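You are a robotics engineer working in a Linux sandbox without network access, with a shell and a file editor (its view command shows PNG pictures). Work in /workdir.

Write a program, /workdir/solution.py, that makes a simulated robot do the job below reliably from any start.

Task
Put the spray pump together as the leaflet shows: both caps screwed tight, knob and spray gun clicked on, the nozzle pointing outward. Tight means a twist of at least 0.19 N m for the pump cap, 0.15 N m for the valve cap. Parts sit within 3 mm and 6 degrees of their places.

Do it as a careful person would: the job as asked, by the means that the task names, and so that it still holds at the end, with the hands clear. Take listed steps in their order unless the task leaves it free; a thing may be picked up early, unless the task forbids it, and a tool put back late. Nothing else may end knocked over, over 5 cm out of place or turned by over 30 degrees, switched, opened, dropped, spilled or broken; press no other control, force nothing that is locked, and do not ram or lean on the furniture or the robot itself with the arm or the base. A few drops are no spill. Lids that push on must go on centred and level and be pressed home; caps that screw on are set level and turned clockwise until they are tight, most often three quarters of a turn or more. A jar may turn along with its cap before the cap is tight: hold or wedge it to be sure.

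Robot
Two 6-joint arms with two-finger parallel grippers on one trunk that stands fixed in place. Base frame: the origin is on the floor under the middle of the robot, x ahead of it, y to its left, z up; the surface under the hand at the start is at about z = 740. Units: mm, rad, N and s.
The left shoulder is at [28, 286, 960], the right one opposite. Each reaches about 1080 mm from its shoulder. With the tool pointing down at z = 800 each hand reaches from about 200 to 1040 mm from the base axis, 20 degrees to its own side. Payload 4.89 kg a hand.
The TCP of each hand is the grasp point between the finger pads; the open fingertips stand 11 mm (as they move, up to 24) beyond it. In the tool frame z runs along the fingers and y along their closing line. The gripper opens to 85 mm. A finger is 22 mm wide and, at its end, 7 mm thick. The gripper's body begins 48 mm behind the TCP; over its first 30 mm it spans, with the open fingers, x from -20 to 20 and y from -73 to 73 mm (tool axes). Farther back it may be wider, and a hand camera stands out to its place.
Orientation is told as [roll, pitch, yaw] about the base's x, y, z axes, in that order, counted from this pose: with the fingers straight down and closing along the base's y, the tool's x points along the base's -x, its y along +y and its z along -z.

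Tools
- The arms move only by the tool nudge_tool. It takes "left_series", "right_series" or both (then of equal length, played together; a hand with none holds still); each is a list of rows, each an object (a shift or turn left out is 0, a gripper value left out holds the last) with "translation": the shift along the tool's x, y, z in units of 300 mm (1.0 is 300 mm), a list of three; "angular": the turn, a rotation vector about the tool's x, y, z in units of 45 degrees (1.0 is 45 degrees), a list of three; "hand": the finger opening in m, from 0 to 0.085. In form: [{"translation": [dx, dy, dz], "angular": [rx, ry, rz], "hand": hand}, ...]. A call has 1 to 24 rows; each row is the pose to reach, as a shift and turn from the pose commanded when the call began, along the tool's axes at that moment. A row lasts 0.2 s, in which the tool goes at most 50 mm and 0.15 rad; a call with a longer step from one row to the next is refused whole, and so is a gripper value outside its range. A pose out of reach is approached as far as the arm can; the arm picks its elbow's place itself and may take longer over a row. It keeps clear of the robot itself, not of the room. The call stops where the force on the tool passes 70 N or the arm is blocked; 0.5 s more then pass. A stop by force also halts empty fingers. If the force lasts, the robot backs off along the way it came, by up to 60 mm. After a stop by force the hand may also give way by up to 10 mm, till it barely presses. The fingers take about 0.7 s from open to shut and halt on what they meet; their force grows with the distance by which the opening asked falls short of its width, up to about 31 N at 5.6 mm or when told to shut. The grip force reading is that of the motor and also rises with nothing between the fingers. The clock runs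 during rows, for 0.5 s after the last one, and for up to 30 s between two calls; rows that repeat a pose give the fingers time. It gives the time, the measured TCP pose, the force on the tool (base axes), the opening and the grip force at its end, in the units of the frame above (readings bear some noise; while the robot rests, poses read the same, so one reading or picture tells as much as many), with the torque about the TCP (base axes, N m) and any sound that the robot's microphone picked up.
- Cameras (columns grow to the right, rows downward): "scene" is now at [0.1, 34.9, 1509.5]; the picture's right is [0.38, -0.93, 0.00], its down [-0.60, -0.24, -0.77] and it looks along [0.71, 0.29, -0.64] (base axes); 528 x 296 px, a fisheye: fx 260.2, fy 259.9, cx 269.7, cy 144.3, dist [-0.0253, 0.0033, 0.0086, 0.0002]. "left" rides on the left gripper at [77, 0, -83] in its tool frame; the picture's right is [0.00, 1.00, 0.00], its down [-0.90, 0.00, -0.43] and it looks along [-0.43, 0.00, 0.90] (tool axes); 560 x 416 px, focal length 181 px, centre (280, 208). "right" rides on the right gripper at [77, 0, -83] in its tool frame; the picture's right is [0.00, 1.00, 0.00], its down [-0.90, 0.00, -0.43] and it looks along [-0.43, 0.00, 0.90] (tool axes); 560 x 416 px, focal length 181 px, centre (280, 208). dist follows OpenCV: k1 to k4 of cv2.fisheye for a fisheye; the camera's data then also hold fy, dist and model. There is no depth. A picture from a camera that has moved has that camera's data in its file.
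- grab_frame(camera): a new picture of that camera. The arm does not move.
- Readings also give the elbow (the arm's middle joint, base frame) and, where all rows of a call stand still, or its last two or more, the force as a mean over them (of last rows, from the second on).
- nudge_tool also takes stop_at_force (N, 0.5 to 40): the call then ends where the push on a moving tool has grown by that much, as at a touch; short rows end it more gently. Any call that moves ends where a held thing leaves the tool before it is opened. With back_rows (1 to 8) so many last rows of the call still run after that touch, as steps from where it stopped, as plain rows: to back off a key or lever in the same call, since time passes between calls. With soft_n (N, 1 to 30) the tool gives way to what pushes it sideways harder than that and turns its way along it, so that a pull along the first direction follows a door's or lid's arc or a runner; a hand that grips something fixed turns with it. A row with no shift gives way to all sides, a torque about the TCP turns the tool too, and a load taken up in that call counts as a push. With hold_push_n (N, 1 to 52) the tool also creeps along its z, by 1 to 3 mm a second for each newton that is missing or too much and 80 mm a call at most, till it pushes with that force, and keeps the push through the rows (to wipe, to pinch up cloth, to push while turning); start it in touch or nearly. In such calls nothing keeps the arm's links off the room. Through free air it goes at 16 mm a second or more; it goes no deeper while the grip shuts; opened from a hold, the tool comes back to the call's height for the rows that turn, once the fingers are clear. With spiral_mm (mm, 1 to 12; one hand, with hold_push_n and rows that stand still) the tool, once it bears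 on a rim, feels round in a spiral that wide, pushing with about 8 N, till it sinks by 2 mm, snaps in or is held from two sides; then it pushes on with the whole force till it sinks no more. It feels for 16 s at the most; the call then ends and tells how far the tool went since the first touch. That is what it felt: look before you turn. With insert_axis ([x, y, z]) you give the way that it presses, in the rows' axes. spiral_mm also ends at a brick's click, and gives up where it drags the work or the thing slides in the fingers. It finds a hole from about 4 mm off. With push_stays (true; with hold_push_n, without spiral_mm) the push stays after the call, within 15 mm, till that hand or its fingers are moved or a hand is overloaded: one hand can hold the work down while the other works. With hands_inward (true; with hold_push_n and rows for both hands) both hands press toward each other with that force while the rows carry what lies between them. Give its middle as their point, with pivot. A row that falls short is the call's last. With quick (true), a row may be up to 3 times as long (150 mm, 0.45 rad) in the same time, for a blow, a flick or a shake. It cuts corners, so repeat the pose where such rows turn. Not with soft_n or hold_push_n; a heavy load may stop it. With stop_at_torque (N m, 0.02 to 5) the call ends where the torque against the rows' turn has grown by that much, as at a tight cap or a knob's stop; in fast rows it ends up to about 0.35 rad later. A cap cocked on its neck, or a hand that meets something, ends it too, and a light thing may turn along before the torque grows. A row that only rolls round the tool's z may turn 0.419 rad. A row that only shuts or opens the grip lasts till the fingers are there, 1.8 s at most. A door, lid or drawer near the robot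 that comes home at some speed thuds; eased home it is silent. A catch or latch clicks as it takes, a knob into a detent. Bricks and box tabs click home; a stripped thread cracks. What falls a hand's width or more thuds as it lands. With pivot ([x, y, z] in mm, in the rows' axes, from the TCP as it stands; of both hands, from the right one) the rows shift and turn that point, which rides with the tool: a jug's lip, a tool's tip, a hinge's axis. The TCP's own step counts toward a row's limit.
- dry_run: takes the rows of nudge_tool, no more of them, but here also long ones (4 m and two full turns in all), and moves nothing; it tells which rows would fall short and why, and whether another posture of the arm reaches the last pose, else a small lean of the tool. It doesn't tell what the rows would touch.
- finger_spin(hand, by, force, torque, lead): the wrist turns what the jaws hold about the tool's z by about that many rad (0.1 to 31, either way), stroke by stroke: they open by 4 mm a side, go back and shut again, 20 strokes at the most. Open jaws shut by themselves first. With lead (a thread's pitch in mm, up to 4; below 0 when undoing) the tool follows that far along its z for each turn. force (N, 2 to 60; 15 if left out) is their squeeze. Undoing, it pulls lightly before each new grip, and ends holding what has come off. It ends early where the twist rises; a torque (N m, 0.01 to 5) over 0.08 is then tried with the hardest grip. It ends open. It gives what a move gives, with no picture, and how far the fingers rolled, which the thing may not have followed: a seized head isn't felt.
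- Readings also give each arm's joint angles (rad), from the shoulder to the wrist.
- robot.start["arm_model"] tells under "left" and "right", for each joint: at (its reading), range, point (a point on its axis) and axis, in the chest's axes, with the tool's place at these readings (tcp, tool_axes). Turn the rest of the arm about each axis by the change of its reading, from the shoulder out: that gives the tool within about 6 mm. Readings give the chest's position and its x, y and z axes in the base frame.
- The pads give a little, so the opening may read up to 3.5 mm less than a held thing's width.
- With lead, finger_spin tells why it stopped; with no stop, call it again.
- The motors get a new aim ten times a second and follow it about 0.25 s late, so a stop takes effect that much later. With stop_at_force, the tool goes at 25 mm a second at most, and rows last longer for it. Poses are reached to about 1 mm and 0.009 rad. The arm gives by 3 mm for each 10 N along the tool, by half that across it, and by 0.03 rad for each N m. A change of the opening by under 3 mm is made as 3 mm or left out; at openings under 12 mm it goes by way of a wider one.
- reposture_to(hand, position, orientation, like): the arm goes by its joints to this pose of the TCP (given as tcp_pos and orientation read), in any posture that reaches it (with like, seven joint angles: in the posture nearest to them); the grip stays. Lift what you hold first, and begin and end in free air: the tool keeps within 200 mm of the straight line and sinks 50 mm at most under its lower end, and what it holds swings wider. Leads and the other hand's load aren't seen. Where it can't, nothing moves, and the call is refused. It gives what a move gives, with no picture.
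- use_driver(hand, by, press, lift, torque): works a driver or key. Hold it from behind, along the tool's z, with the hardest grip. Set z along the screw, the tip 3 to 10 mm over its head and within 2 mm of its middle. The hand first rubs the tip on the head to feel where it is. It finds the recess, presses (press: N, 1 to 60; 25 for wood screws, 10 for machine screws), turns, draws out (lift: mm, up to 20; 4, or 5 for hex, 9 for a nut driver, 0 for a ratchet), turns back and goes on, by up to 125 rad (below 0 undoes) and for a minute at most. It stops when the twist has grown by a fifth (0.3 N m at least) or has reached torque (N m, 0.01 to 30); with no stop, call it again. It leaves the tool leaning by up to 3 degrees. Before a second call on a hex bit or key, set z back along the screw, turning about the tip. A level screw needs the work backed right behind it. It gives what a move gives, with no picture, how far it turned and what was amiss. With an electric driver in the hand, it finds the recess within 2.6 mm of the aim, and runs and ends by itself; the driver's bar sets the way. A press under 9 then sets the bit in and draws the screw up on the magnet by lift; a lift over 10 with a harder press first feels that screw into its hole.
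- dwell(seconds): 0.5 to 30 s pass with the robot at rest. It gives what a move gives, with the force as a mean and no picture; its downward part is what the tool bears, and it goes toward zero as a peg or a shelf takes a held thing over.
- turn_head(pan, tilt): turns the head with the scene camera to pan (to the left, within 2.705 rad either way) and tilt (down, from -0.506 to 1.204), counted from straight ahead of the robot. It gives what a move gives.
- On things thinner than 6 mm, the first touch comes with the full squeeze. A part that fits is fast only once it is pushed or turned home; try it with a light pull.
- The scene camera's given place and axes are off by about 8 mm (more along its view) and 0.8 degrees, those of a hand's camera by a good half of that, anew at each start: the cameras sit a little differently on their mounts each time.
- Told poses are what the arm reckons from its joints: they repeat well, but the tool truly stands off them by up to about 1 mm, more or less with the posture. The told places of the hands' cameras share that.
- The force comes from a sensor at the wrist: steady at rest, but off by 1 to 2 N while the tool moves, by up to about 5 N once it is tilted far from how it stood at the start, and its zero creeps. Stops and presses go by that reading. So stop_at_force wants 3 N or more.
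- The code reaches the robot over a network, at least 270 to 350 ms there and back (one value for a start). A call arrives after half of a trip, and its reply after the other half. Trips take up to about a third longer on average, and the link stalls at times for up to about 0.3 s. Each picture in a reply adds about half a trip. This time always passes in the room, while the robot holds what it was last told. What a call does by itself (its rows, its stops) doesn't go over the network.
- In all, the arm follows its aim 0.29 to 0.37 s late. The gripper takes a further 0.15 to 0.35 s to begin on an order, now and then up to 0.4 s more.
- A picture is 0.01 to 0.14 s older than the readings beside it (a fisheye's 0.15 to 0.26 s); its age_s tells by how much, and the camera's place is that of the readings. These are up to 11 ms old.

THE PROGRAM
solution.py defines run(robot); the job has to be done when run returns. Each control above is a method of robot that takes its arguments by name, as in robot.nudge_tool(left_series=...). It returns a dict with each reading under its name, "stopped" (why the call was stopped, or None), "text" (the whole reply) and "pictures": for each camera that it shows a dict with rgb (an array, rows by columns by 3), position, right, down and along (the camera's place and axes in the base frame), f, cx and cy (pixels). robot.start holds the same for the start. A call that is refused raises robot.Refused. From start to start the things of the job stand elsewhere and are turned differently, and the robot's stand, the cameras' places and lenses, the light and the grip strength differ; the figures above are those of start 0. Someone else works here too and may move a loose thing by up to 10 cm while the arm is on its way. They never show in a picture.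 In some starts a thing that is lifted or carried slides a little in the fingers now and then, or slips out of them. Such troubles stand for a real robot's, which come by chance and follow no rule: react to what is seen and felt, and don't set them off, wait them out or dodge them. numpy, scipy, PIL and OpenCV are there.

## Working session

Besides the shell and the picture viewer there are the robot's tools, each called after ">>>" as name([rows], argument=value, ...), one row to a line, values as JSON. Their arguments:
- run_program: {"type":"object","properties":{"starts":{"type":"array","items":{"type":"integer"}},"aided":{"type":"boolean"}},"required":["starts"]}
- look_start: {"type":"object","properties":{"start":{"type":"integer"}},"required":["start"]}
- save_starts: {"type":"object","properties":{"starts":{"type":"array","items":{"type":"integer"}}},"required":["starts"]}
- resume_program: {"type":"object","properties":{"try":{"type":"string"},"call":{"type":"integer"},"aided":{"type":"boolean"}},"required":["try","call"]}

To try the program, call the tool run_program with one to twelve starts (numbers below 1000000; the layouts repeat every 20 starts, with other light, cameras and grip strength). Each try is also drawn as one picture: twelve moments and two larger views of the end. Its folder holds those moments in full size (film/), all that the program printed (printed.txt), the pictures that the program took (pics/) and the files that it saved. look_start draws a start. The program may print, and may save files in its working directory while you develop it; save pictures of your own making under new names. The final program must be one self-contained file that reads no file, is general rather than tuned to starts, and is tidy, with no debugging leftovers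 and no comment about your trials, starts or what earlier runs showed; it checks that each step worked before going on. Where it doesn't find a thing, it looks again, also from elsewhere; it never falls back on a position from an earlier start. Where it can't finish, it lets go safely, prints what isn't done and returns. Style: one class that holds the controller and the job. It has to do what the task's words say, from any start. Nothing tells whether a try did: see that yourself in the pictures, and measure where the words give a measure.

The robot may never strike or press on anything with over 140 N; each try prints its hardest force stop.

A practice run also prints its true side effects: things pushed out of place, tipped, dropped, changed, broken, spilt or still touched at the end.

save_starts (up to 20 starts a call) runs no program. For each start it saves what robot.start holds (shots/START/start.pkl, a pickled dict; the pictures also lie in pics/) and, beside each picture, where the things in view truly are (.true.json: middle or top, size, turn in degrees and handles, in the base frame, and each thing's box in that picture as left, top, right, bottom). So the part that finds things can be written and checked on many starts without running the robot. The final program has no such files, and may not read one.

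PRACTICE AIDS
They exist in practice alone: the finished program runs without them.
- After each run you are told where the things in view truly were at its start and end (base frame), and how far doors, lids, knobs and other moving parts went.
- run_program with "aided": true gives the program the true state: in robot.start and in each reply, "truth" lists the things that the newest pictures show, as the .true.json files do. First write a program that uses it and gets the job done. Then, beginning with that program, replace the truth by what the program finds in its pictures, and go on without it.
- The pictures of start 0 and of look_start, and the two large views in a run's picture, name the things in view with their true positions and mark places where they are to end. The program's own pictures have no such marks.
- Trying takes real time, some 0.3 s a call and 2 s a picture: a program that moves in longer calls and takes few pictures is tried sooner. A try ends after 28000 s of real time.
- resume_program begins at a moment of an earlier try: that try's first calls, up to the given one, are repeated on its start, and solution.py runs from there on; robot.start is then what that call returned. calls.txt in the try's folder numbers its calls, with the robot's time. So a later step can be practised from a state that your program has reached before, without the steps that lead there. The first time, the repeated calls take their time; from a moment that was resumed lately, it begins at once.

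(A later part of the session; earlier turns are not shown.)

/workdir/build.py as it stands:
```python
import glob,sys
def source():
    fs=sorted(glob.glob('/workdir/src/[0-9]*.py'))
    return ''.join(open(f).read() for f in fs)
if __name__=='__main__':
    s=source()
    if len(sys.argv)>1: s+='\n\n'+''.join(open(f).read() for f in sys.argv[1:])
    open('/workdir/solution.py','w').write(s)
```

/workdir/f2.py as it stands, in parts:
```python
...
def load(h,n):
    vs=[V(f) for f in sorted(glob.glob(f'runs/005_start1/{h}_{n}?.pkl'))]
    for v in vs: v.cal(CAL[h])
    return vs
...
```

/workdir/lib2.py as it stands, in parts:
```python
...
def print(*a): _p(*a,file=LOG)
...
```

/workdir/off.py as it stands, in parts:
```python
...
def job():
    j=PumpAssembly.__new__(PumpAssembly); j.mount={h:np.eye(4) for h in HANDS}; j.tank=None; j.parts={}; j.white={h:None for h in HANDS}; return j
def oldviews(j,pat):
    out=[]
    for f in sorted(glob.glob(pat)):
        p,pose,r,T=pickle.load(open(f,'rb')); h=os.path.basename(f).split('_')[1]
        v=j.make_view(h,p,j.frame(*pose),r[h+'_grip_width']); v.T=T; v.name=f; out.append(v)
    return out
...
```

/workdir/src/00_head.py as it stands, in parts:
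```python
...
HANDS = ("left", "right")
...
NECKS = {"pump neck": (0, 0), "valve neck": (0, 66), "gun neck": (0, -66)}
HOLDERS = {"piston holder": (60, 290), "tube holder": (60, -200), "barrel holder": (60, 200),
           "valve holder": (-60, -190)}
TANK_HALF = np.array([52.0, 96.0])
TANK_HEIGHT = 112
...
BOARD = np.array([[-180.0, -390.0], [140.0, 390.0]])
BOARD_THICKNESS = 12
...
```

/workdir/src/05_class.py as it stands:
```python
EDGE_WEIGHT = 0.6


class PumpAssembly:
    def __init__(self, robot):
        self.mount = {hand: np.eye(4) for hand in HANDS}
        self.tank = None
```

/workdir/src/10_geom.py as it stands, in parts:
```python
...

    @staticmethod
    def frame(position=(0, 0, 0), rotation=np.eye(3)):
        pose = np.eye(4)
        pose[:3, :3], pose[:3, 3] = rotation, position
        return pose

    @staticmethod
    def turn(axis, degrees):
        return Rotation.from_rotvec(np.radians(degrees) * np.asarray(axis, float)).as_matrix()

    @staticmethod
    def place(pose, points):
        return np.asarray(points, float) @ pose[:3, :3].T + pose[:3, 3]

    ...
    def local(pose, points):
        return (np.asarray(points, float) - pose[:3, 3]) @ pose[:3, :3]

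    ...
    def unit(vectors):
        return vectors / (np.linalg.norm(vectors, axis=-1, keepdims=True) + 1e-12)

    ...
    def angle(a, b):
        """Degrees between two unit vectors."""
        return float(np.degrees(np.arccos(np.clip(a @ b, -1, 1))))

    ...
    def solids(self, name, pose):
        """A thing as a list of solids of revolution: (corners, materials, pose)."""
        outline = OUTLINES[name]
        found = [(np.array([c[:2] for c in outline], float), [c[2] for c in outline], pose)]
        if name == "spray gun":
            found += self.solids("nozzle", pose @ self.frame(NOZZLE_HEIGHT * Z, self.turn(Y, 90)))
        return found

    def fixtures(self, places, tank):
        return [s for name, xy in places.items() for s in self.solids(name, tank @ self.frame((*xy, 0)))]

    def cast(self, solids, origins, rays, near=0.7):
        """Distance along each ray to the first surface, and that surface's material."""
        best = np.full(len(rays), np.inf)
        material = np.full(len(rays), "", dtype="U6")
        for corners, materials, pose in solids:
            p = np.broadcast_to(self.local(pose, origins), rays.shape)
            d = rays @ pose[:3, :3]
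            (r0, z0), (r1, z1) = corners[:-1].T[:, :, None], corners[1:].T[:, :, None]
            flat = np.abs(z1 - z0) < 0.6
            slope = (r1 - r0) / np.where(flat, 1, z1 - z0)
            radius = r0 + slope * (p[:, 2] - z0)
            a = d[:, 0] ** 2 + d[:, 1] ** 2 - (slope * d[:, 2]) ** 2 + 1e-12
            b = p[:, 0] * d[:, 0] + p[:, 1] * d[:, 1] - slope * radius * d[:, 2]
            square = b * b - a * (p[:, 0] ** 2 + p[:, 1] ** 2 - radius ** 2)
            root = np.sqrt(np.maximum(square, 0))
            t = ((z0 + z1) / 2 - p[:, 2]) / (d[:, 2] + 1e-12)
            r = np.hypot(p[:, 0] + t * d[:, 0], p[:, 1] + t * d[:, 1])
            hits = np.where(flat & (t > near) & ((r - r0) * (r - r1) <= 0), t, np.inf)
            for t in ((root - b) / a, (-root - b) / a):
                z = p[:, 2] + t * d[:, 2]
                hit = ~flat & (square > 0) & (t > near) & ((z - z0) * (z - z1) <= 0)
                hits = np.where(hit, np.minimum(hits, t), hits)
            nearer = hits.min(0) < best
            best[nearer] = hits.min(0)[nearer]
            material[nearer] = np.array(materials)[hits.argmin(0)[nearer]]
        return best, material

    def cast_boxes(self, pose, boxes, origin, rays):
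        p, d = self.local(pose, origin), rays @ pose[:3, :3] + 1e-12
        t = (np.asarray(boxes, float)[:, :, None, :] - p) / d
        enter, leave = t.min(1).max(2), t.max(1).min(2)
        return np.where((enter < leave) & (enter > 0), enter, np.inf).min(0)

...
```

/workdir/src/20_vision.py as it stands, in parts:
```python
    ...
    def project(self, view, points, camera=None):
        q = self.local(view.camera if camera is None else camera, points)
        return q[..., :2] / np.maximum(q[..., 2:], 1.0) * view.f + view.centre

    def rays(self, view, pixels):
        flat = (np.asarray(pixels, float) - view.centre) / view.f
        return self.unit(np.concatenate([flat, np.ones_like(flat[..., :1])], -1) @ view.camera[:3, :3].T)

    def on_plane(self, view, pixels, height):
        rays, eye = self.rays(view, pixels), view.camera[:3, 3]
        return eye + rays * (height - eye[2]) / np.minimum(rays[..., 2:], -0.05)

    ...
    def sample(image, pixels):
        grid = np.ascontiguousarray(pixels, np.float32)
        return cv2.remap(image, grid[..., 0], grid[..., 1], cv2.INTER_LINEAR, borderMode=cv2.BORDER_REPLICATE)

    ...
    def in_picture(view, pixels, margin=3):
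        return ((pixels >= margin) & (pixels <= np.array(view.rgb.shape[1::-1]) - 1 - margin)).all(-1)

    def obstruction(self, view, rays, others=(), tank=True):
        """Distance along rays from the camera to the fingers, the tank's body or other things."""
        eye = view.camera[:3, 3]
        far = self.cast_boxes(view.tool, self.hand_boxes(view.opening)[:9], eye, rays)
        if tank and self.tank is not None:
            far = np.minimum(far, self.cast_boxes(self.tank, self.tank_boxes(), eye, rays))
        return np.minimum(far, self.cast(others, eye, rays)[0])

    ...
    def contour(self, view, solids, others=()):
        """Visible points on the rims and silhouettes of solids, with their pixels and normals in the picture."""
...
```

View /workdir/pics/a.png

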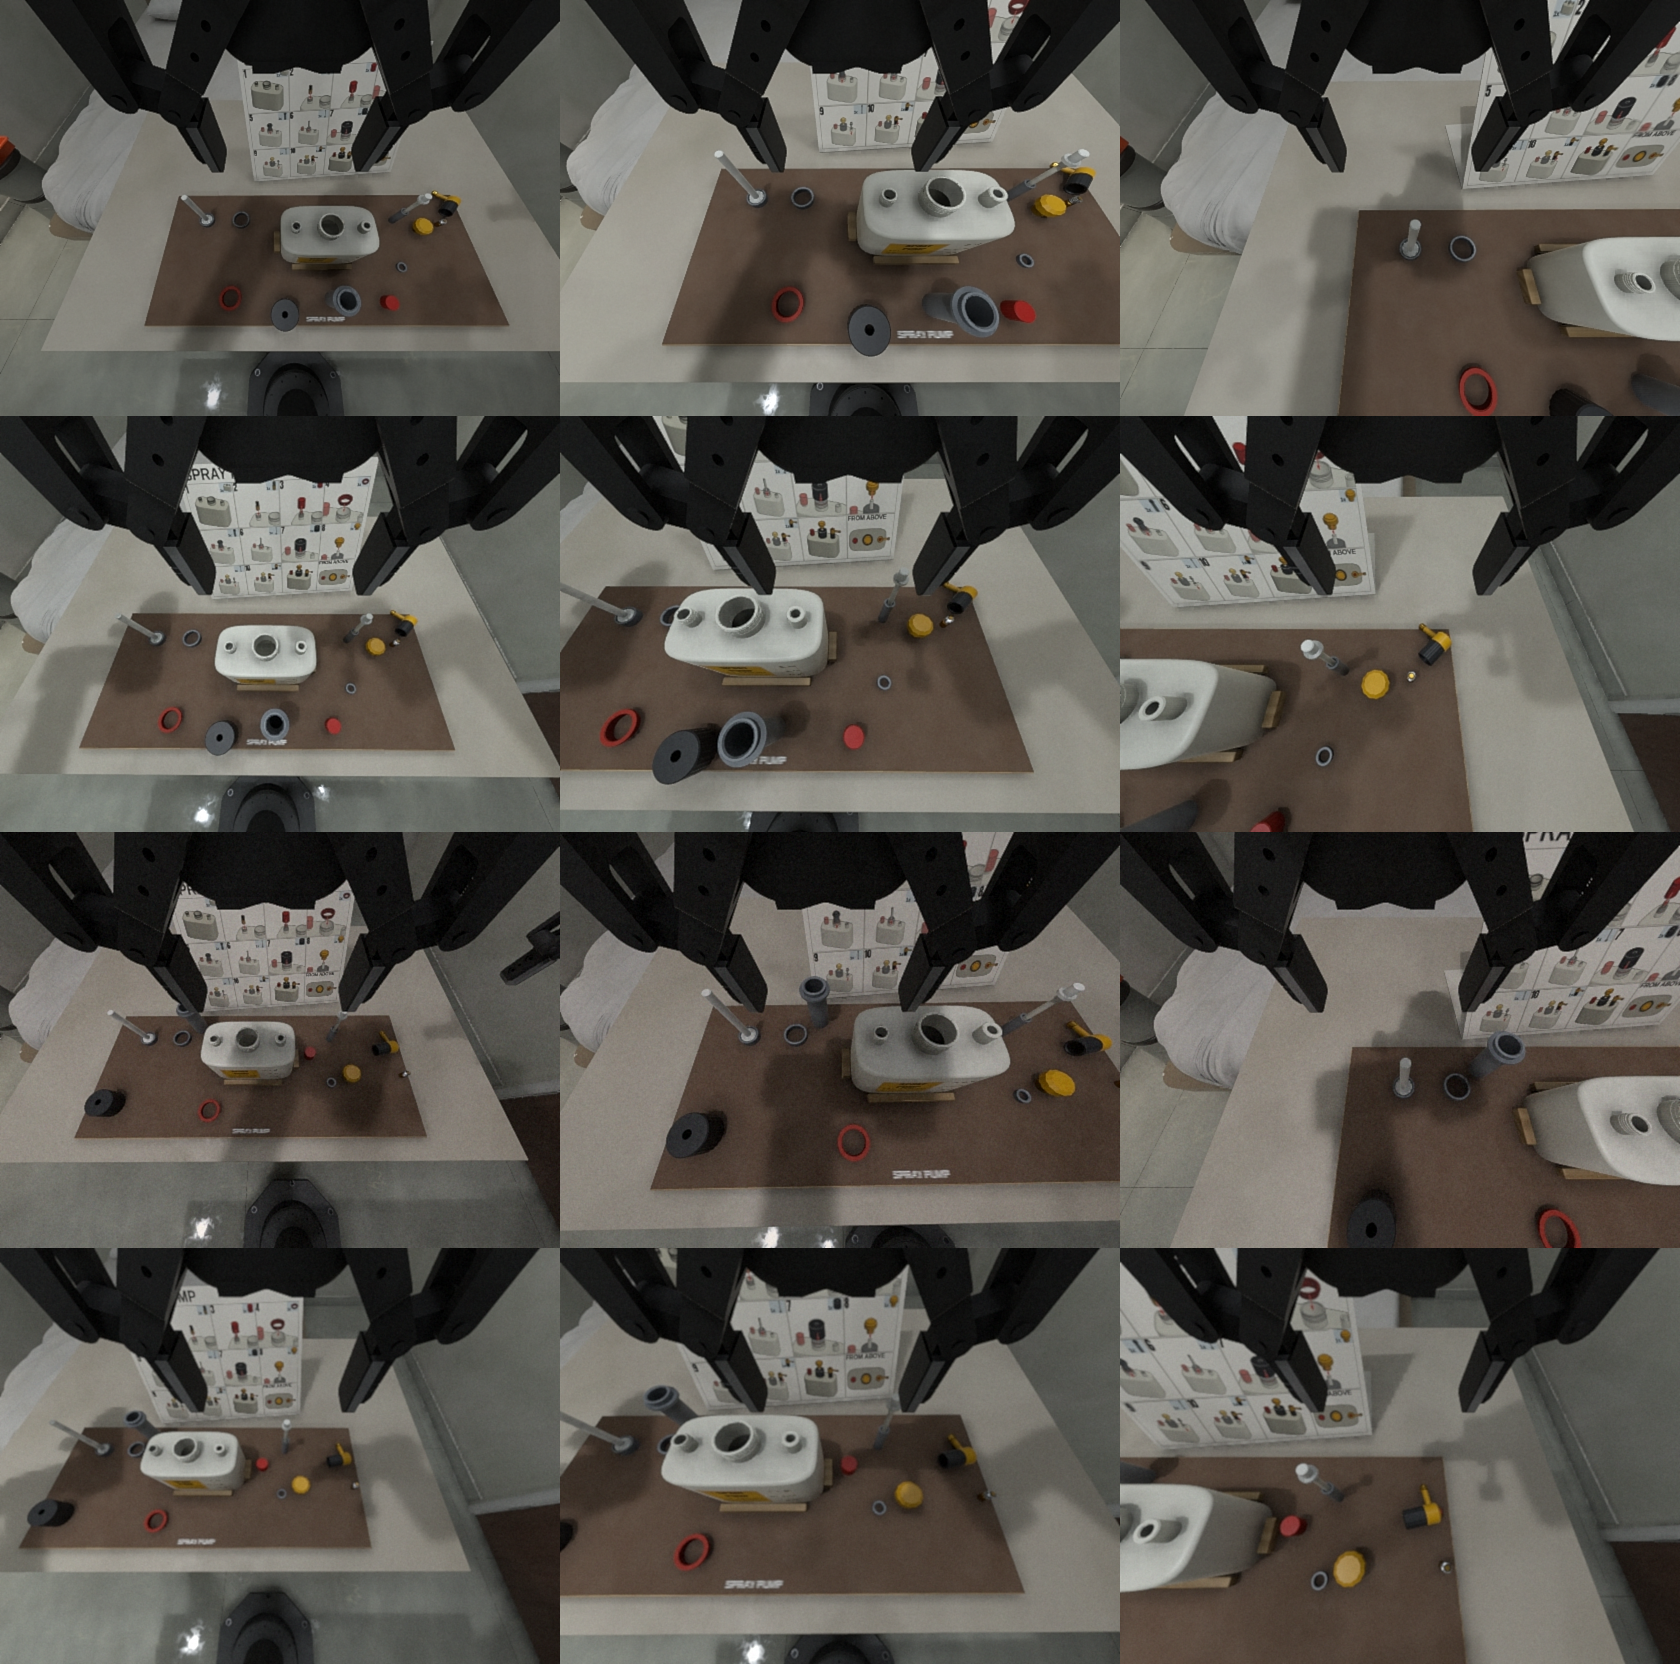

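```bash
cd /workdir && cat >> off.py <<'E'
TN={'relief valve':'relief valve','valve cap':'valve cap','gasket':'neck gasket','barrel':'pump barrel','piston':'pump piston','pump cap':'pump cap','knob':'pump knob','suction tube':'suction tube','spray gun':'spray gun'}
def truepose(j,n,T):
    t=T[TN[n]]; c=np.array(t['centre'],float)
    if n=='spray gun':
        a=np.radians(t['yaw']); x=np.array([np.cos(a),np.sin(a),0]); z=np.array([np.sin(a),-np.cos(a),0]); R=np.array([x,np.cross(z,x),z]).T@j.turn(Z,-12)
        p=c-18.5*x-30.5*z; p[2]=752+15.5; return j.frame(p,R)
    if t['tilt']>3: return None
    return j.frame([c[0],c[1],t['foot_top_z'][0]])
def caljob(s):
    j=job(); j.mount,j.tank=pickle.load(open('/workdir/cal9.pkl','rb'))[s]; return j
E
cat > c1.py <<'E'
from off import *
from collections import defaultdict
S=defaultdict(list)
px=np.mgrid[:416:2,:560:2][::-1].reshape(2,-1).T
def feat(rgb): l=np.log(rgb+6); return np.c_[l[:,0]-l[:,1],l[:,1]-l[:,2],l.mean(1)]
for s in (2,3,4,5):
    j=caljob(s)
    for h in HANDS:
        W=[]
        vs=oldviews(j,f'runs/009_start{s}/*{h}_high.pkl')+oldviews(j,f'runs/009_start{s}/*{h}_cal.pkl')[:2]+oldviews(j,f'runs/009_start{s}/*{h}_over.pkl')+oldviews(j,f'runs/009_start{s}/*{h}_*_look.pkl')
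        top=np.array([[x,y,112] for x in(-34,34) for y in(-55,-35,35,55)]); 
        for v in vs:
            uv=j.project(v,j.place(j.tank,top)); ok=j.in_picture(v,uv)&np.isinf(j.obstruction(v,j.rays(v,uv),tank=False))
            if ok.sum()>3: W.append(np.median(feat(j.sample(v.rgb,uv[ok][None])[0]),0))
        W=np.array(W); print(s,h,np.median(W,0),W.std(0),np.exp(W[:,2]).round())
        w=np.median(W,0)
        for v in vs:
            r=j.rays(v,px); eye=v.camera[:3,3]; far=j.obstruction(v,r); F=feat(cv2.GaussianBlur(v.rgb,(0,0),0.7)[px[:,1],px[:,0]])-w
            anyp=np.zeros(len(px),bool)
            for n in TN:
                if TN[n] not in v.T: continue
                P=truepose(j,n,v.T)
                if P is None: continue
                d,m=j.cast(j.solids(n,P),eye,r); m[d>far]=''; anyp|=m!=''
                for k in set(m)-{''}:
                    e=cv2.erode((m==k).reshape(208,280).astype(np.uint8),np.ones((2,2) if n in('relief valve','suction tube') else (3,3))).ravel()>0
                    S[n+':'+k].append(F[e])
            q=j.local(j.tank,j.on_plane(v,px,752)); free=cv2.erode((np.isinf(far)&~anyp).reshape(208,280).astype(np.uint8),np.ones((9,9))).ravel()>0
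            S['board'].append(F[free&(q[:,0]>-150)&(q[:,0]<130)&(abs(q[:,1])<380)&((abs(q[:,0])>85)|(abs(q[:,1])>130))])
            S['table'].append(F[free&(q[:,0]>-180)&(q[:,0]<140)&(abs(q[:,1])>410)&(abs(q[:,1])<480)])
            S['tank'].append(F[np.isfinite(far)&np.isinf(j.obstruction(v,r,tank=False))])
for k,v in S.items():
    v=np.vstack(v); print('%-22s'%k,len(v),*[np.percentile(v[:,i],[3,25,50,75,97]) for i in range(3)])
E
python3 c1.py
```

```text
2 left [-0.02  0.04  5.13] [0.   0.   0.15] [126. 139. 144. 168. 185. 189. 185.]
2 right [-0.02  0.03  5.23] [0.   0.   0.06] [200. 194. 185. 186. 175. 189. 166. 190.]
3 left [0.01 0.03 4.97] [0.   0.   0.16] [151. 105. 119. 136. 171. 134. 170. 153.]
3 right [-0.01  0.03  5.16] [0.   0.   0.04] [181. 190. 186. 171. 174. 172. 173.]
4 left [-0.01  0.08  5.01] [0.   0.01 0.07] [163. 133. 136. 142. 150. 159. 157.]
4 right [0.03 0.09 5.05] [0.   0.   0.04] [155. 158. 155. 174. 150. 160. 165. 154.]
5 left [0.01 0.09 5.12] [0.   0.   0.13] [142. 135. 139. 168. 183. 185. 184.]
5 right [-0.    0.09  5.23] [0.   0.   0.05] [196. 175. 182. 193. 197. 202. 181. 175.]
relief valve:steel     460 [-0.    0.03  0.07  0.13  0.31] [-0.06 -0.01  0.04  0.15  0.78] [-1.55 -1.14 -0.92 -0.7  -0.15]
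relief valve:brass     263 [0.13 0.26 0.41 0.47 0.52] [0.18 0.52 0.88 1.17 1.37] [-2.12 -1.93 -1.76 -1.34 -0.41]
valve cap:red          3436 [-0.    0.9   1.13  1.28  1.41] [-0.06  0.    0.06  0.18  0.27] [-2.18 -1.76 -1.07 -0.84 -0.43]
gasket:red             2270 [0.33 0.91 1.   1.17 1.39] [0.01 0.08 0.11 0.15 0.27] [-2.57 -2.28 -1.55 -1.1  -0.73]
barrel:grey            13007 [-0.05 -0.03 -0.    0.02  0.06] [-0.09 -0.07 -0.04 -0.01  0.02] [-1.57 -1.27 -1.13 -0.92 -0.45]
barrel:dark            2373 [-0.12 -0.07 -0.05 -0.04  0.01] [-0.14 -0.1  -0.08 -0.06 -0.01] [-2.7  -2.21 -1.93 -1.73 -1.42]
piston:white           3280 [-0.02 -0.    0.01  0.02  0.04] [-0.03 -0.01  0.01  0.02  0.04] [-0.73 -0.53 -0.45 -0.34  0.11]
piston:any             101 [-0.04 -0.02 -0.    0.01  0.03] [-0.09 -0.07 -0.05 -0.03  0.01] [-1.69 -1.57 -1.49 -1.38  0.06]
pump cap:dark          17921 [-0.04 -0.02 -0.01  0.08  0.19] [-0.09 -0.07 -0.06  0.02  0.13] [-2.48 -2.01 -1.21 -1.03 -0.72]
knob:yellow            7690 [0.22 0.25 0.26 0.28 0.34] [0.59 0.99 1.28 1.59 2.17] [-1.63 -0.87 -0.69 -0.54 -0.35]
suction tube:white     5269 [-0.02 -0.01  0.    0.02  0.07] [-0.05 -0.02 -0.    0.03  0.08] [-1.28 -0.72 -0.45 -0.22  0.09]
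spray gun:yellow       1658 [0.06 0.25 0.27 0.29 0.32] [0.08 1.06 1.38 1.73 2.16] [-1.43 -0.98 -0.79 -0.61 -0.37]
spray gun:dark         4341 [-0.05 -0.02 -0.01  0.02  0.15] [-0.1  -0.07 -0.05 -0.02  0.14] [-3.02 -1.82 -1.48 -1.27 -0.98]
spray gun:brass        42 [-0.01  0.09  0.21  0.27  0.38] [-0.04  0.16  0.81  1.06  1.37] [-1.61 -1.16 -0.92 -0.61 -0.09]
board                  677351 [0.17 0.19 0.2  0.2  0.22] [0.1  0.12 0.13 0.14 0.16] [-1.24 -0.99 -0.87 -0.79 -0.68]
table                  152138 [0.02 0.03 0.04 0.04 0.05] [0.02 0.03 0.03 0.04 0.06] [-0.55 -0.34 -0.22 -0.1   0.01]
tank                   246660 [-0.01 -0.    0.    0.02  0.17] [-0.01 -0.    0.01  0.04  0.25] [-1.31 -0.56 -0.2  -0.01  0.15]
spray gun:red          5 [0.97 1.04 1.05 1.11 1.27] [0.11 0.26 0.41 0.47 0.95] [-1.84 -1.76 -1.45 -1.1  -1.1 ]
```

```bash
cd /workdir && python3 - <<'E'
import re
s=open('src/10_geom.py').read()
old=s[s.index('        for corners, materials, pose in solids:\n            p = np.broadcast_to'):s.index('            (r0, z0), (r1, z1) = corners[:-1].T')]
new='''        for corners, materials, pose in solids:
            p, d = np.broadcast_to(self.local(pose, origins), rays.shape), rays @ pose[:3, :3]
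            middle = (corners[:, 1].min() + corners[:, 1].max()) / 2 * Z
            ball = np.hypot(corners[:, 0], corners[:, 1] - middle[2]).max()
            close = np.flatnonzero(((p - middle) ** 2).sum(1) - ((p - middle) * d).sum(1) ** 2 < ball ** 2)
            if not len(close):
                continue
            p, d = p[close], d[close]
'''
s=s.replace(old,new)
s=s.replace('''            nearer = hits.min(0) < best
            best[nearer] = hits.min(0)[nearer]
            material[nearer] = np.array(materials)[hits.argmin(0)[nearer]]
''','''            nearer = hits.min(0) < best[close]
            best[close[nearer]] = hits.min(0)[nearer]
            material[close[nearer]] = np.array(materials)[hits.argmin(0)[nearer]]
''')
s=s.replace('''    def cast(self, solids''','''    def skin(self, solids, spacing):
        """Points on the surface of solids; with a wide spacing, on their rims alone."""
        points = []
        for corners, _, pose in solids:
            for a, b in zip(corners[:-1], corners[1:]):
                for r, z in np.linspace(a, b, int(np.hypot(*(b - a)) / spacing) + 1, endpoint=False):
                    around = np.linspace(0, 2 * np.pi, max(int(6.3 * r / min(spacing, 6)), 8), endpoint=False)
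                    points.append(self.place(pose, np.c_[r * np.cos(around), r * np.sin(around), z + 0 * around]))
        return np.vstack(points)

    def cast(self, solids''')
open('src/10_geom.py','w').write(s)
E
cat > src/40_parts.py <<'E'
    # ---------------------------------------------------------------- finding the parts

    def balance_white(self, views):
        spots = self.place(self.tank, [(x, y, TANK_HEIGHT) for x in (-34, 34) for y in (-55, -35, 35, 55)])
        samples = []
        for view in views:
            pixels = self.project(view, spots)
            seen = self.in_picture(view, pixels) & np.isinf(self.obstruction(view, self.rays(view, pixels), tank=False))
            samples.append(self.sample(cv2.blur(view.rgb, (5, 5)), pixels[None])[0][seen])
        self.white[views[0].hand] = np.log(np.mean(np.vstack(samples), 0) + 6)

    def coarse_rays(self, view):
        """Rays through the middles of the picture's 2 x 2 blocks, and the shape of that grid."""
        pixels = np.moveaxis(np.mgrid[:view.rgb.shape[0]:2, :view.rgb.shape[1]:2][::-1], 0, -1) + 0.5
        return self.rays(view, pixels.reshape(-1, 2)), pixels.shape[:2]

    def shades(self, view):
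        """How much each pixel looks like each material, from 0 to 1."""
        if view.shades is None:
            log = np.log(cv2.GaussianBlur(view.rgb, (0, 0), 0.7) + 6) - self.white[view.hand]
            redness, yellowness, light = log[..., 0] - log[..., 1], log[..., 1] - log[..., 2], log.mean(2)
            pixels = np.moveaxis(np.mgrid[:light.shape[0], :light.shape[1]][::-1], 0, -1)
            ground = self.local(self.tank, self.on_plane(view, pixels, self.tank[2, 3]))[..., :2]
            on_board = ((ground > BOARD[0] + 6) & (ground < BOARD[1] - 6)).all(-1)

            def ramp(value, low, high):
                return np.clip((value - low) / (high - low), 0, 1).astype(np.float32)

            warmth = redness + yellowness
            dull = ramp(warmth, 0.25, 0.12) * ramp(light, -0.5, -0.8)
            neutral = np.where(on_board, ramp(warmth, 0.25, 0.12), ramp(cv2.blur(warmth, (3, 3)), 0.05, 0.01))
            yellow = ramp(yellowness, 0.4, 0.7) * ramp(redness, 0.8, 0.6)
            view.shades = {"red": ramp(redness, 0.4, 0.7), "yellow": yellow, "dark": dull, "grey": dull,
                           "brass": ramp(yellowness, 0.2, 0.4) * ramp(redness, 0.8, 0.6),
                           "white": neutral * ramp(light, -1.4, -0.9), "steel": np.maximum(neutral, dull)}
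        return view.shades

    def likeness(self, view, solids, others, slack=0, shades=None):
        """How well the colours of solids fill their outline and end there, at the best shift within slack pixels."""
        shades, eye = shades or self.shades(view), view.camera[:3, 3]
        rims = self.project(view, self.skin(solids, 200))
        low, high = np.maximum(rims.min(0) - 7, -60), np.minimum(rims.max(0) + 7, np.add(view.rgb.shape[1::-1], 60))
        if (high - low).min() < 12:
            return Record(score=0.0, shift=np.zeros(2), weight=0.0, share=0.0)
        step = max(1.0, np.sqrt(np.prod(high - low) / 1600))
        (columns, rows), spare = ((high - low) / step).astype(int) + 1, int(np.ceil(slack / step))
        window = low + step * np.moveaxis(np.mgrid[-spare:rows + spare, -spare:columns + spare][::-1], 0, -1)
        pixels = window[spare:spare + rows, spare:spare + columns]
        rays = self.rays(view, pixels.reshape(-1, 2))
        depth, material = (a.reshape(rows, columns) for a in self.cast(solids, eye, rays))
        cover = np.where(self.in_picture(view, pixels, 0), self.obstruction(view, rays, others).reshape(rows, -1), 0)
        body = np.isfinite(depth)
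        seen = body & (cover > depth) & (material != "any")
        if seen.sum() < 8:
            return Record(score=0.0, shift=np.zeros(2), weight=0.0, share=0.0)
        gaps = {m: cv2.distanceTransform(np.uint8(material != m), cv2.DIST_L2, 3) * step for m in set(material[seen])}
        gap = cv2.distanceTransform(np.uint8(~body), cv2.DIST_L2, 3) * step
        ring = (gap > 1.6) & (gap < 3.6 + step) & np.isinf(cover)
        total = 0
        for m, to_material in gaps.items():
            kernel = (seen & (material == m)) / seen.sum() - (ring & (to_material <= gap)) / (ring.sum() + 10)
            total += cv2.matchTemplate(self.sample(shades[m], window), np.float32(kernel), cv2.TM_CCORR)
        _, score, _, best = cv2.minMaxLoc(total)
        share = seen.sum() / body.sum()
        return Record(score=score, shift=(np.array(best) - spare) * step, share=share,
                      weight=share * np.sqrt(seen.sum()) * step)

    def agreement(self, name, pose, views, others, slack=1):
        """Mean likeness over views, and the largest share of the part that one of them shows."""
        found = [self.likeness(view, self.solids(name, pose), others, slack) for view in views]
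        return (sum(f.score * f.weight for f in found) / (sum(f.weight for f in found) + 0.5),
                max(f.share for f in found))

    def surroundings(self, name=None):
        """Everything of known place but the named part."""
        known = {**self.loose, **{n: self.seat(n) for n in self.fitted}}
        return (self.fixtures({**NECKS, **HOLDERS}, self.tank)
                + [s for n, pose in known.items() if n != name for s in self.solids(n, pose)])

    def seat(self, name):
        """Where a part belongs; the spray gun's nozzle points away from the pump."""
        part = PARTS[name]
        return self.tank @ self.frame((*NECKS[part.neck], part.seat), self.turn(Z, -90))

    def ground(self, points):
        """Height of the table or the board under points."""
        xy = self.local(self.tank, points)[..., :2]
        return self.tank[2, 3] - BOARD_THICKNESS * ~((xy > BOARD[0]) & (xy < BOARD[1])).all(-1)

    def rest_on_ray(self, name, rotation, view, pixel, on_tank):
        """A part so turned, at rest on the ground or on the tank, with its middle seen at a pixel."""
        skin = (self.skin(self.solids(name, np.eye(4)), 8) - PARTS[name].length / 2 * Z) @ rotation.T
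        height = self.tank[2, 3] + on_tank * TANK_HEIGHT - skin[:, 2].min()
        for _ in range(0 if on_tank else 2):
            height = (self.ground(self.on_plane(view, pixel, height) + skin) - skin[:, 2]).max()
        return self.frame(self.on_plane(view, pixel, height) - rotation[:, 2] * PARTS[name].length / 2, rotation)

    def middle(self, name, pose):
        return self.place(pose, PARTS[name].length / 2 * Z)

    def attitudes(self, name):
        """Batches of rotations in which a part may rest, the likeliest first."""
        def batch(tilts, spins, step):
            return [self.turn(Z, heading) @ self.turn(X, tilt) @ self.turn(Z, spin) for tilt in tilts
                    for spin in spins for heading in range(0, 360, step)]

        if name == "spray gun":
            return [batch([90], [-12], 15), batch([90], [192], 15) + batch([0], [0], 15), batch([90], [90], 15)]
        leaning = batch([15, 30], [0], 45) + batch([60, 120, 155], [0], 30)
        if name == "gasket":
            return [batch([0, 180], [0], 360), leaning]
        return [batch([0, 180], [0], 360), batch([PARTS[name].lying], [0], 15 if PARTS[name].length < 99 else 8), leaning]

    def blobs(self, name, view, others):
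        """Patches of a part's colours that nothing known explains, and the shades with known things blanked."""
        rays, grid = self.coarse_rays(view)
        eye, size = view.camera[:3, 3], view.rgb.shape[1::-1]

        def clear_of(distances):
            return 1 - cv2.dilate(cv2.resize(np.float32(np.isfinite(distances).reshape(grid)), size), np.ones((3, 3)))

        free = clear_of(self.obstruction(view, rays, others, tank=False))
        off_tank = clear_of(self.cast_boxes(self.tank, self.tank_boxes(5) + self.block_boxes(), eye, rays))
        shades = {m: shade * free * (off_tank if m in ("white", "steel", "brass") else 1)
                  for m, shade in self.shades(view).items()}
        own = np.max([shades[m] for m in PARTS[name].colours], 0)
        patches = cv2.morphologyEx(np.uint8(own > 0.5), cv2.MORPH_CLOSE, np.ones((3, 3)))
        _, _, stats, centres = cv2.connectedComponentsWithStats(patches)
        found = []
        for (_, _, width, height, count), pixel in zip(stats[1:], centres[1:]):
            spot = self.on_plane(view, pixel, self.tank[2, 3] + min(PARTS[name].length / 2, 30))
            ratio = count * (np.linalg.norm(spot - eye) / view.f) ** 2 / PARTS[name].area
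            xy = self.local(self.tank, spot)[:2]
            if 0.12 < ratio < 8 and count > 8 and ((xy > SEARCH_AREA[0]) & (xy < SEARCH_AREA[1])).all():
                found.append(Record(view=view, shades=shades, pixel=pixel, slack=min(max(width, height) / 2, 45) + 3,
                                    rank=abs(np.log(ratio)) + np.linalg.norm(spot - eye) / 300))
        return found

    def search(self, name, views):
        """The pose in which a part best explains the pictures, or None."""
        others = self.surroundings(name)
        blobs = sorted((b for view in views for b in self.blobs(name, view, others)), key=lambda b: b.rank)[:8]
        best = Record(pose=None, merit=FOUND)
        guesses = [self.tank @ self.frame((*HOLDERS[PARTS[name].holder], 0))] if PARTS[name].holder else []
        for rotations in [[]] + self.attitudes(name):
            for blob in blobs:
                guesses += self.guesses(name, blob, rotations, others)
            rated = sorted(guesses, key=lambda pose: -self.agreement(name, pose, views, others, 2)[0])
            for pose in rated[:4]:
                found = self.refine(name, pose, views, others)
                best = found if found.merit > best.merit else best
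            if best.merit > SURE:
                break
            guesses = []
        return best

    def guesses(self, name, blob, rotations, others):
        """The few poses among the rotations that best explain one blob."""
        view, rated = blob.view, []
        over_tank = np.abs(self.local(self.tank, self.on_plane(view, blob.pixel, self.tank[2, 3] + TANK_HEIGHT + 10)))
        for on_tank in [False, True][:1 + (over_tank[:2] < TANK_HALF).all()]:
            for rotation in rotations:
                pose = self.rest_on_ray(name, rotation, view, blob.pixel, on_tank)
                found = self.likeness(view, self.solids(name, pose), others, blob.slack, blob.shades)
                rated.append((found.score * min(found.share / 0.4, 1), rotation, blob.pixel + found.shift, on_tank))
        poses = []
        for score, rotation, pixel, on_tank in sorted(rated, key=lambda r: -r[0])[:3]:
            if score > 0.3:
                pose = self.rest_on_ray(name, rotation, view, pixel, on_tank)
                pixel = pixel + self.likeness(view, self.solids(name, pose), others, 5).shift
                poses.append(self.rest_on_ray(name, rotation, view, pixel, on_tank))
        return poses

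    def refine(self, name, pose, views, others):
        """Fits a resting part to the edges in the views, and rates the result by edges and colours."""
        axis = pose[:3, 2]
        flat = abs(axis[2]) > 0.9999
        across = X if flat else self.unit(np.cross(Z, axis))
        axes = np.array([across, np.cross(Z, across), Z]).T
        roll = 8 if name == "spray gun" or 0.5 < abs(axis[2]) else 0
        spread = (8, 8, 0.4, 0, 0, 10) if flat else (8, 8, 1, 2, roll, 10) if abs(axis[2]) < 0.2 else (8, 8, 3, 8, 8, 10)
        views = [v for v in views if self.likeness(v, self.solids(name, pose), others).share > 0.15]
        if not views:
            return Record(pose=pose, merit=0.0)
        pose, support = self.fit(lambda p: self.solids(name, p), pose, views, spread, axes, self.middle(name, pose), others)
        colour, share = self.agreement(name, pose, views, others, 0)
        return Record(pose=pose, merit=(0.65 * colour + 0.35 * support) * min(share / 0.35, 1), colour=colour, support=support)

E
python3 - <<'E'
s=open('/workdir/src/10_geom.py').read()
s=s[:s.index('    @staticmethod\n    def tank_boxes')]+'''    @staticmethod
    def tank_boxes(margin=0):
        return [((-x - margin, -y - margin, 0), (x + margin, y + margin, z + margin))
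                for x, y, z in ((52, 60, 104), (46, 84, 106), (26, 95, 104), (38, 78, 112))]

    @staticmethod
    def block_boxes():
        """The wooden blocks that hold the tank."""
        return [((-69, -57, 0), (69, 57, 21)), ((-22, -113, 0), (22, 113, 21))]

'''
open('/workdir/src/10_geom.py','w').write(s)
s=open('/workdir/src/00_head.py').read()
s=s.replace('''EDGE_WEIGHT''','EDGE_WEIGHT')
s=s.rstrip('\n')+'''
SEARCH_AREA = np.array([[-290.0, -560.0], [210.0, 560.0]])

# In the leaflet's order. seat: height of the foot over the board once fitted; lying: its tilt when it has fallen over;
# area: how large it looks, in mm^2.
PARTS = {
    "relief valve": Record(neck="valve neck", seat=112, length=30, lying=90, area=280, colours=("steel", "brass"), holder=None),
    "valve cap": Record(neck="valve neck", seat=118, length=28, lying=90, area=850, colours=("red",), holder=None),
    "gasket": Record(neck="pump neck", seat=128, length=12, lying=90, area=1000, colours=("red",), holder=None),
    "barrel": Record(neck="pump neck", seat=44, length=108, lying=86, area=4000, colours=("grey",), holder=None),
    "piston": Record(neck="pump neck", seat=47.7, length=135, lying=93, area=1600, colours=("white",), holder="piston holder"),
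    "pump cap": Record(neck="pump neck", seat=116, length=40, lying=90, area=3200, colours=("dark",), holder=None),
    "knob": Record(neck="pump neck", seat=169, length=34, lying=64, area=1400, colours=("yellow",), holder=None),
    "suction tube": Record(neck="gun neck", seat=13, length=136, lying=87, area=1200, colours=("white",), holder="tube holder"),
    "spray gun": Record(neck="gun neck", seat=122, length=61, lying=90, area=1100, colours=("yellow",), holder=None),
}
'''
open('/workdir/src/00_head.py','w').write(s)
s=open('/workdir/src/05_class.py').read()
s=s.replace('EDGE_WEIGHT = 0.6\n','EDGE_WEIGHT = 0.6\nFOUND, SURE = 0.42, 0.68\n')
open('/workdir/src/05_class.py','w').write(s)
s=open('/workdir/off.py').read().replace('j.parts={};','j.loose={}; j.fitted=[];')
open('/workdir/off.py','w').write(s)
E
cat > t2.py <<'E'
from off import *
import sys
ims=[]
for s in map(int,sys.argv[1:]):
    j=caljob(s); vs=[]
    for h in HANDS:
        c=oldviews(j,f'runs/009_start{s}/*{h}_cal.pkl'); j.balance_white(c)
        vs+=c[:1]+oldviews(j,f'runs/009_start{s}/*{h}_over.pkl')
    T=vs[-1].T
    for n in ['piston','suction tube','knob','spray gun','valve cap','gasket','pump cap','barrel','relief valve']:
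        t=time.time(); b=j.search(n,vs); P=truepose(j,n,T)
        if b.pose is None: print(s,n,'none',round(time.time()-t,1)); continue
        j.loose[n]=b.pose
        print(s,'%-13s'%n,b.pose[:3,3]-P[:3,3],round(j.angle(b.pose[:3,2],P[:3,2]),1),np.array([b.merit,b.colour,b.support]),round(time.time()-t,1))
E
python3 t2.py 2 3 & python3 t2.py 4 5 > o2.txt; wait; cat o2.txt
```

```text
2 piston        [-1.39 -0.53 -0.16] 0.0 [0.77 0.76 0.81] 1.2
2 suction tube  [-0.62 -0.36  0.07] 0.0 [0.68 0.76 0.54] 8.8
2 knob          [-0.03 -0.61  0.48] 0.0 [0.85 0.91 0.75] 1.8
2 spray gun     [-0.3  -0.45  0.79] 1.8 [0.71 0.77 0.6 ] 3.9
2 valve cap     [-1.64 -0.78 -0.12] 0.0 [0.86 0.94 0.73] 1.8
2 gasket        [-1.38 -0.49  0.03] 0.0 [0.92 0.93 0.89] 1.8
2 pump cap      [-1.51 -0.05 -0.05] 0.0 [0.56 0.5  0.66] 9.9
2 barrel        [ -0.44  -2.23 108.31] 180.0 [0.47 0.58 0.27] 11.5
2 relief valve  [-222.46  380.15    6.3 ] 90.0 [0.67 0.7  0.59] 5.3
3 piston        [-1.01 -0.38  0.02] 0.0 [0.72 0.75 0.68] 1.0
3 suction tube  [-0.51  0.74  0.47] 0.0 [0.75 0.79 0.67] 0.9
3 knob          [-0.01  0.04  0.78] 0.0 [0.77 0.82 0.67] 1.6
3 spray gun     [0.25 2.1  0.99] 0.7 [0.76 0.81 0.67] 4.0
3 valve cap     [-0.35  1.07  0.2 ] 0.0 [0.76 0.77 0.76] 1.5
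3 gasket        [-0.54 -0.19  0.65] 0.0 [0.85 0.91 0.75] 1.7
3 pump cap      [-0.84 -0.52  0.33] 0.0 [0.7  0.74 0.63] 1.8
3 barrel        [-0.37 -0.02  0.14] 0.0 [0.58 0.59 0.56] 11.2
3 relief valve  [-95.11 700.7    6.04] 90.0 [0.71 0.8  0.59] 2.7
4 piston        [-0.29  0.57  0.17] 0.0 [0.7  0.71 0.68] 1.2
4 suction tube  [-0.6   0.08 -0.33] 0.0 [0.76 0.79 0.7 ] 1.0
4 knob          [-0.6  -0.49  0.09] 0.0 [0.88 0.94 0.77] 1.8
4 spray gun     [-0.85 -0.28  0.33] 0.1 [0.83 0.89 0.74] 3.9
4 valve cap     [-0.41  0.57 -0.25] 0.0 [0.8  0.82 0.78] 1.8
4 gasket        [-0.23  0.96  0.1 ] 0.0 [0.87 0.88 0.85] 1.8
4 pump cap      [-0.42  1.24  0.19] 0.0 [0.6  0.61 0.6 ] 8.4
4 barrel        [-0.03  1.01  0.23] 0.0 [0.69 0.73 0.62] 2.3
4 relief valve  [-1.24 -0.88  0.19] 3.6 [0.65 0.62 0.72] 6.1
5 piston        [0.42 1.22 0.17] 0.0 [0.59 0.57 0.61] 9.2
5 suction tube  [-0.12  0.28  0.12] 0.0 [0.64 0.71 0.49] 8.9
5 knob          [-0.25  0.11  0.44] 0.0 [0.85 0.95 0.66] 1.9
5 spray gun     [-0.56  0.38  0.06] 2.0 [0.75 0.76 0.72] 4.4
5 valve cap     [-0.47  0.94 -0.06] 0.0 [0.79 0.9  0.6 ] 1.8
5 gasket        [0.25 0.8  0.28] 0.0 [0.86 0.91 0.78] 1.9
5 pump cap      [-0.59  0.67 40.22] 180.0 [0.44 0.51 0.31] 8.6
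5 barrel        [0.82 1.67 0.25] 0.0 [0.66 0.72 0.56] 11.3
5 relief valve  [-0.47 -0.11  0.08] 0.0 [0.53 0.51 0.55] 6.2
```

```bash
cd /workdir && cat > v2.py <<'E'
from off import *
ims=[]
for s,h,k in ((2,'left',0),(5,'left',0),(3,'right',1)):
    j=caljob(s); j.balance_white(oldviews(j,f'runs/009_start{s}/*{h}_cal.pkl'))
    v=oldviews(j,f'runs/009_start{s}/*{h}_over.pkl')[k]; S=j.shades(v)
    im=v.rgb[...,::-1].astype(np.uint8).copy()
    _,uv,_=j.contour(v,j.fixtures(HOLDERS,j.tank))
    for u in uv.round().astype(int): im[u[1],u[0]]=(0,255,0)
    ims+=[cv2.rotate(i,cv2.ROTATE_180)[130:] for i in (im,(np.dstack([S['dark'],S['white'],S['red']])*255).astype(np.uint8),(np.dstack([S['steel'],S['yellow'],S['brass']])*255).astype(np.uint8))]
grid(ims,3)
for s in (2,3,4,5):
    j=caljob(s); vs=oldviews(j,f'runs/009_start{s}/*_over.pkl')+oldviews(j,f'runs/009_start{s}/*_look.pkl')
    for n,xy in HOLDERS.items():
        P,q=j.fit(lambda p:j.solids(n,p),j.tank@j.frame((*xy,0)),vs,(8,8,0,0,0,0),reaches=(5,3,2,1.5,1.2)); print(s,n,j.local(j.tank,P[:3,3]),round(q,2))
E
python3 v2.py
```

```text
2 piston holder [ 59.35 289.34   0.  ] 0.63
2 tube holder [  59.2  -199.89    0.  ] 0.63
2 barrel holder [ 58.92 199.35   0.  ] 0.75
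2 valve holder [ -60.97 -190.12    0.  ] 0.72
3 piston holder [ 59.42 289.26   0.  ] 0.59
3 tube holder [  60.59 -199.2     0.  ] 0.54
3 barrel holder [ 59.59 199.18  -0.  ] 0.66
3 valve holder [ -59.68 -189.62    0.  ] 0.72
4 piston holder [ 60.24 290.75   0.  ] 0.62
4 tube holder [  58.93 -199.51    0.  ] 0.69
4 barrel holder [ 59.6  200.52  -0.  ] 0.84
4 valve holder [ -61.16 -189.77    0.  ] 0.87
5 piston holder [ 60.31 291.1    0.  ] 0.49
5 tube holder [  61.61 -199.48    0.  ] 0.63
5 barrel holder [ 59.82 200.66   0.  ] 0.52
5 valve holder [ -58.84 -189.58    0.  ] 0.79
```

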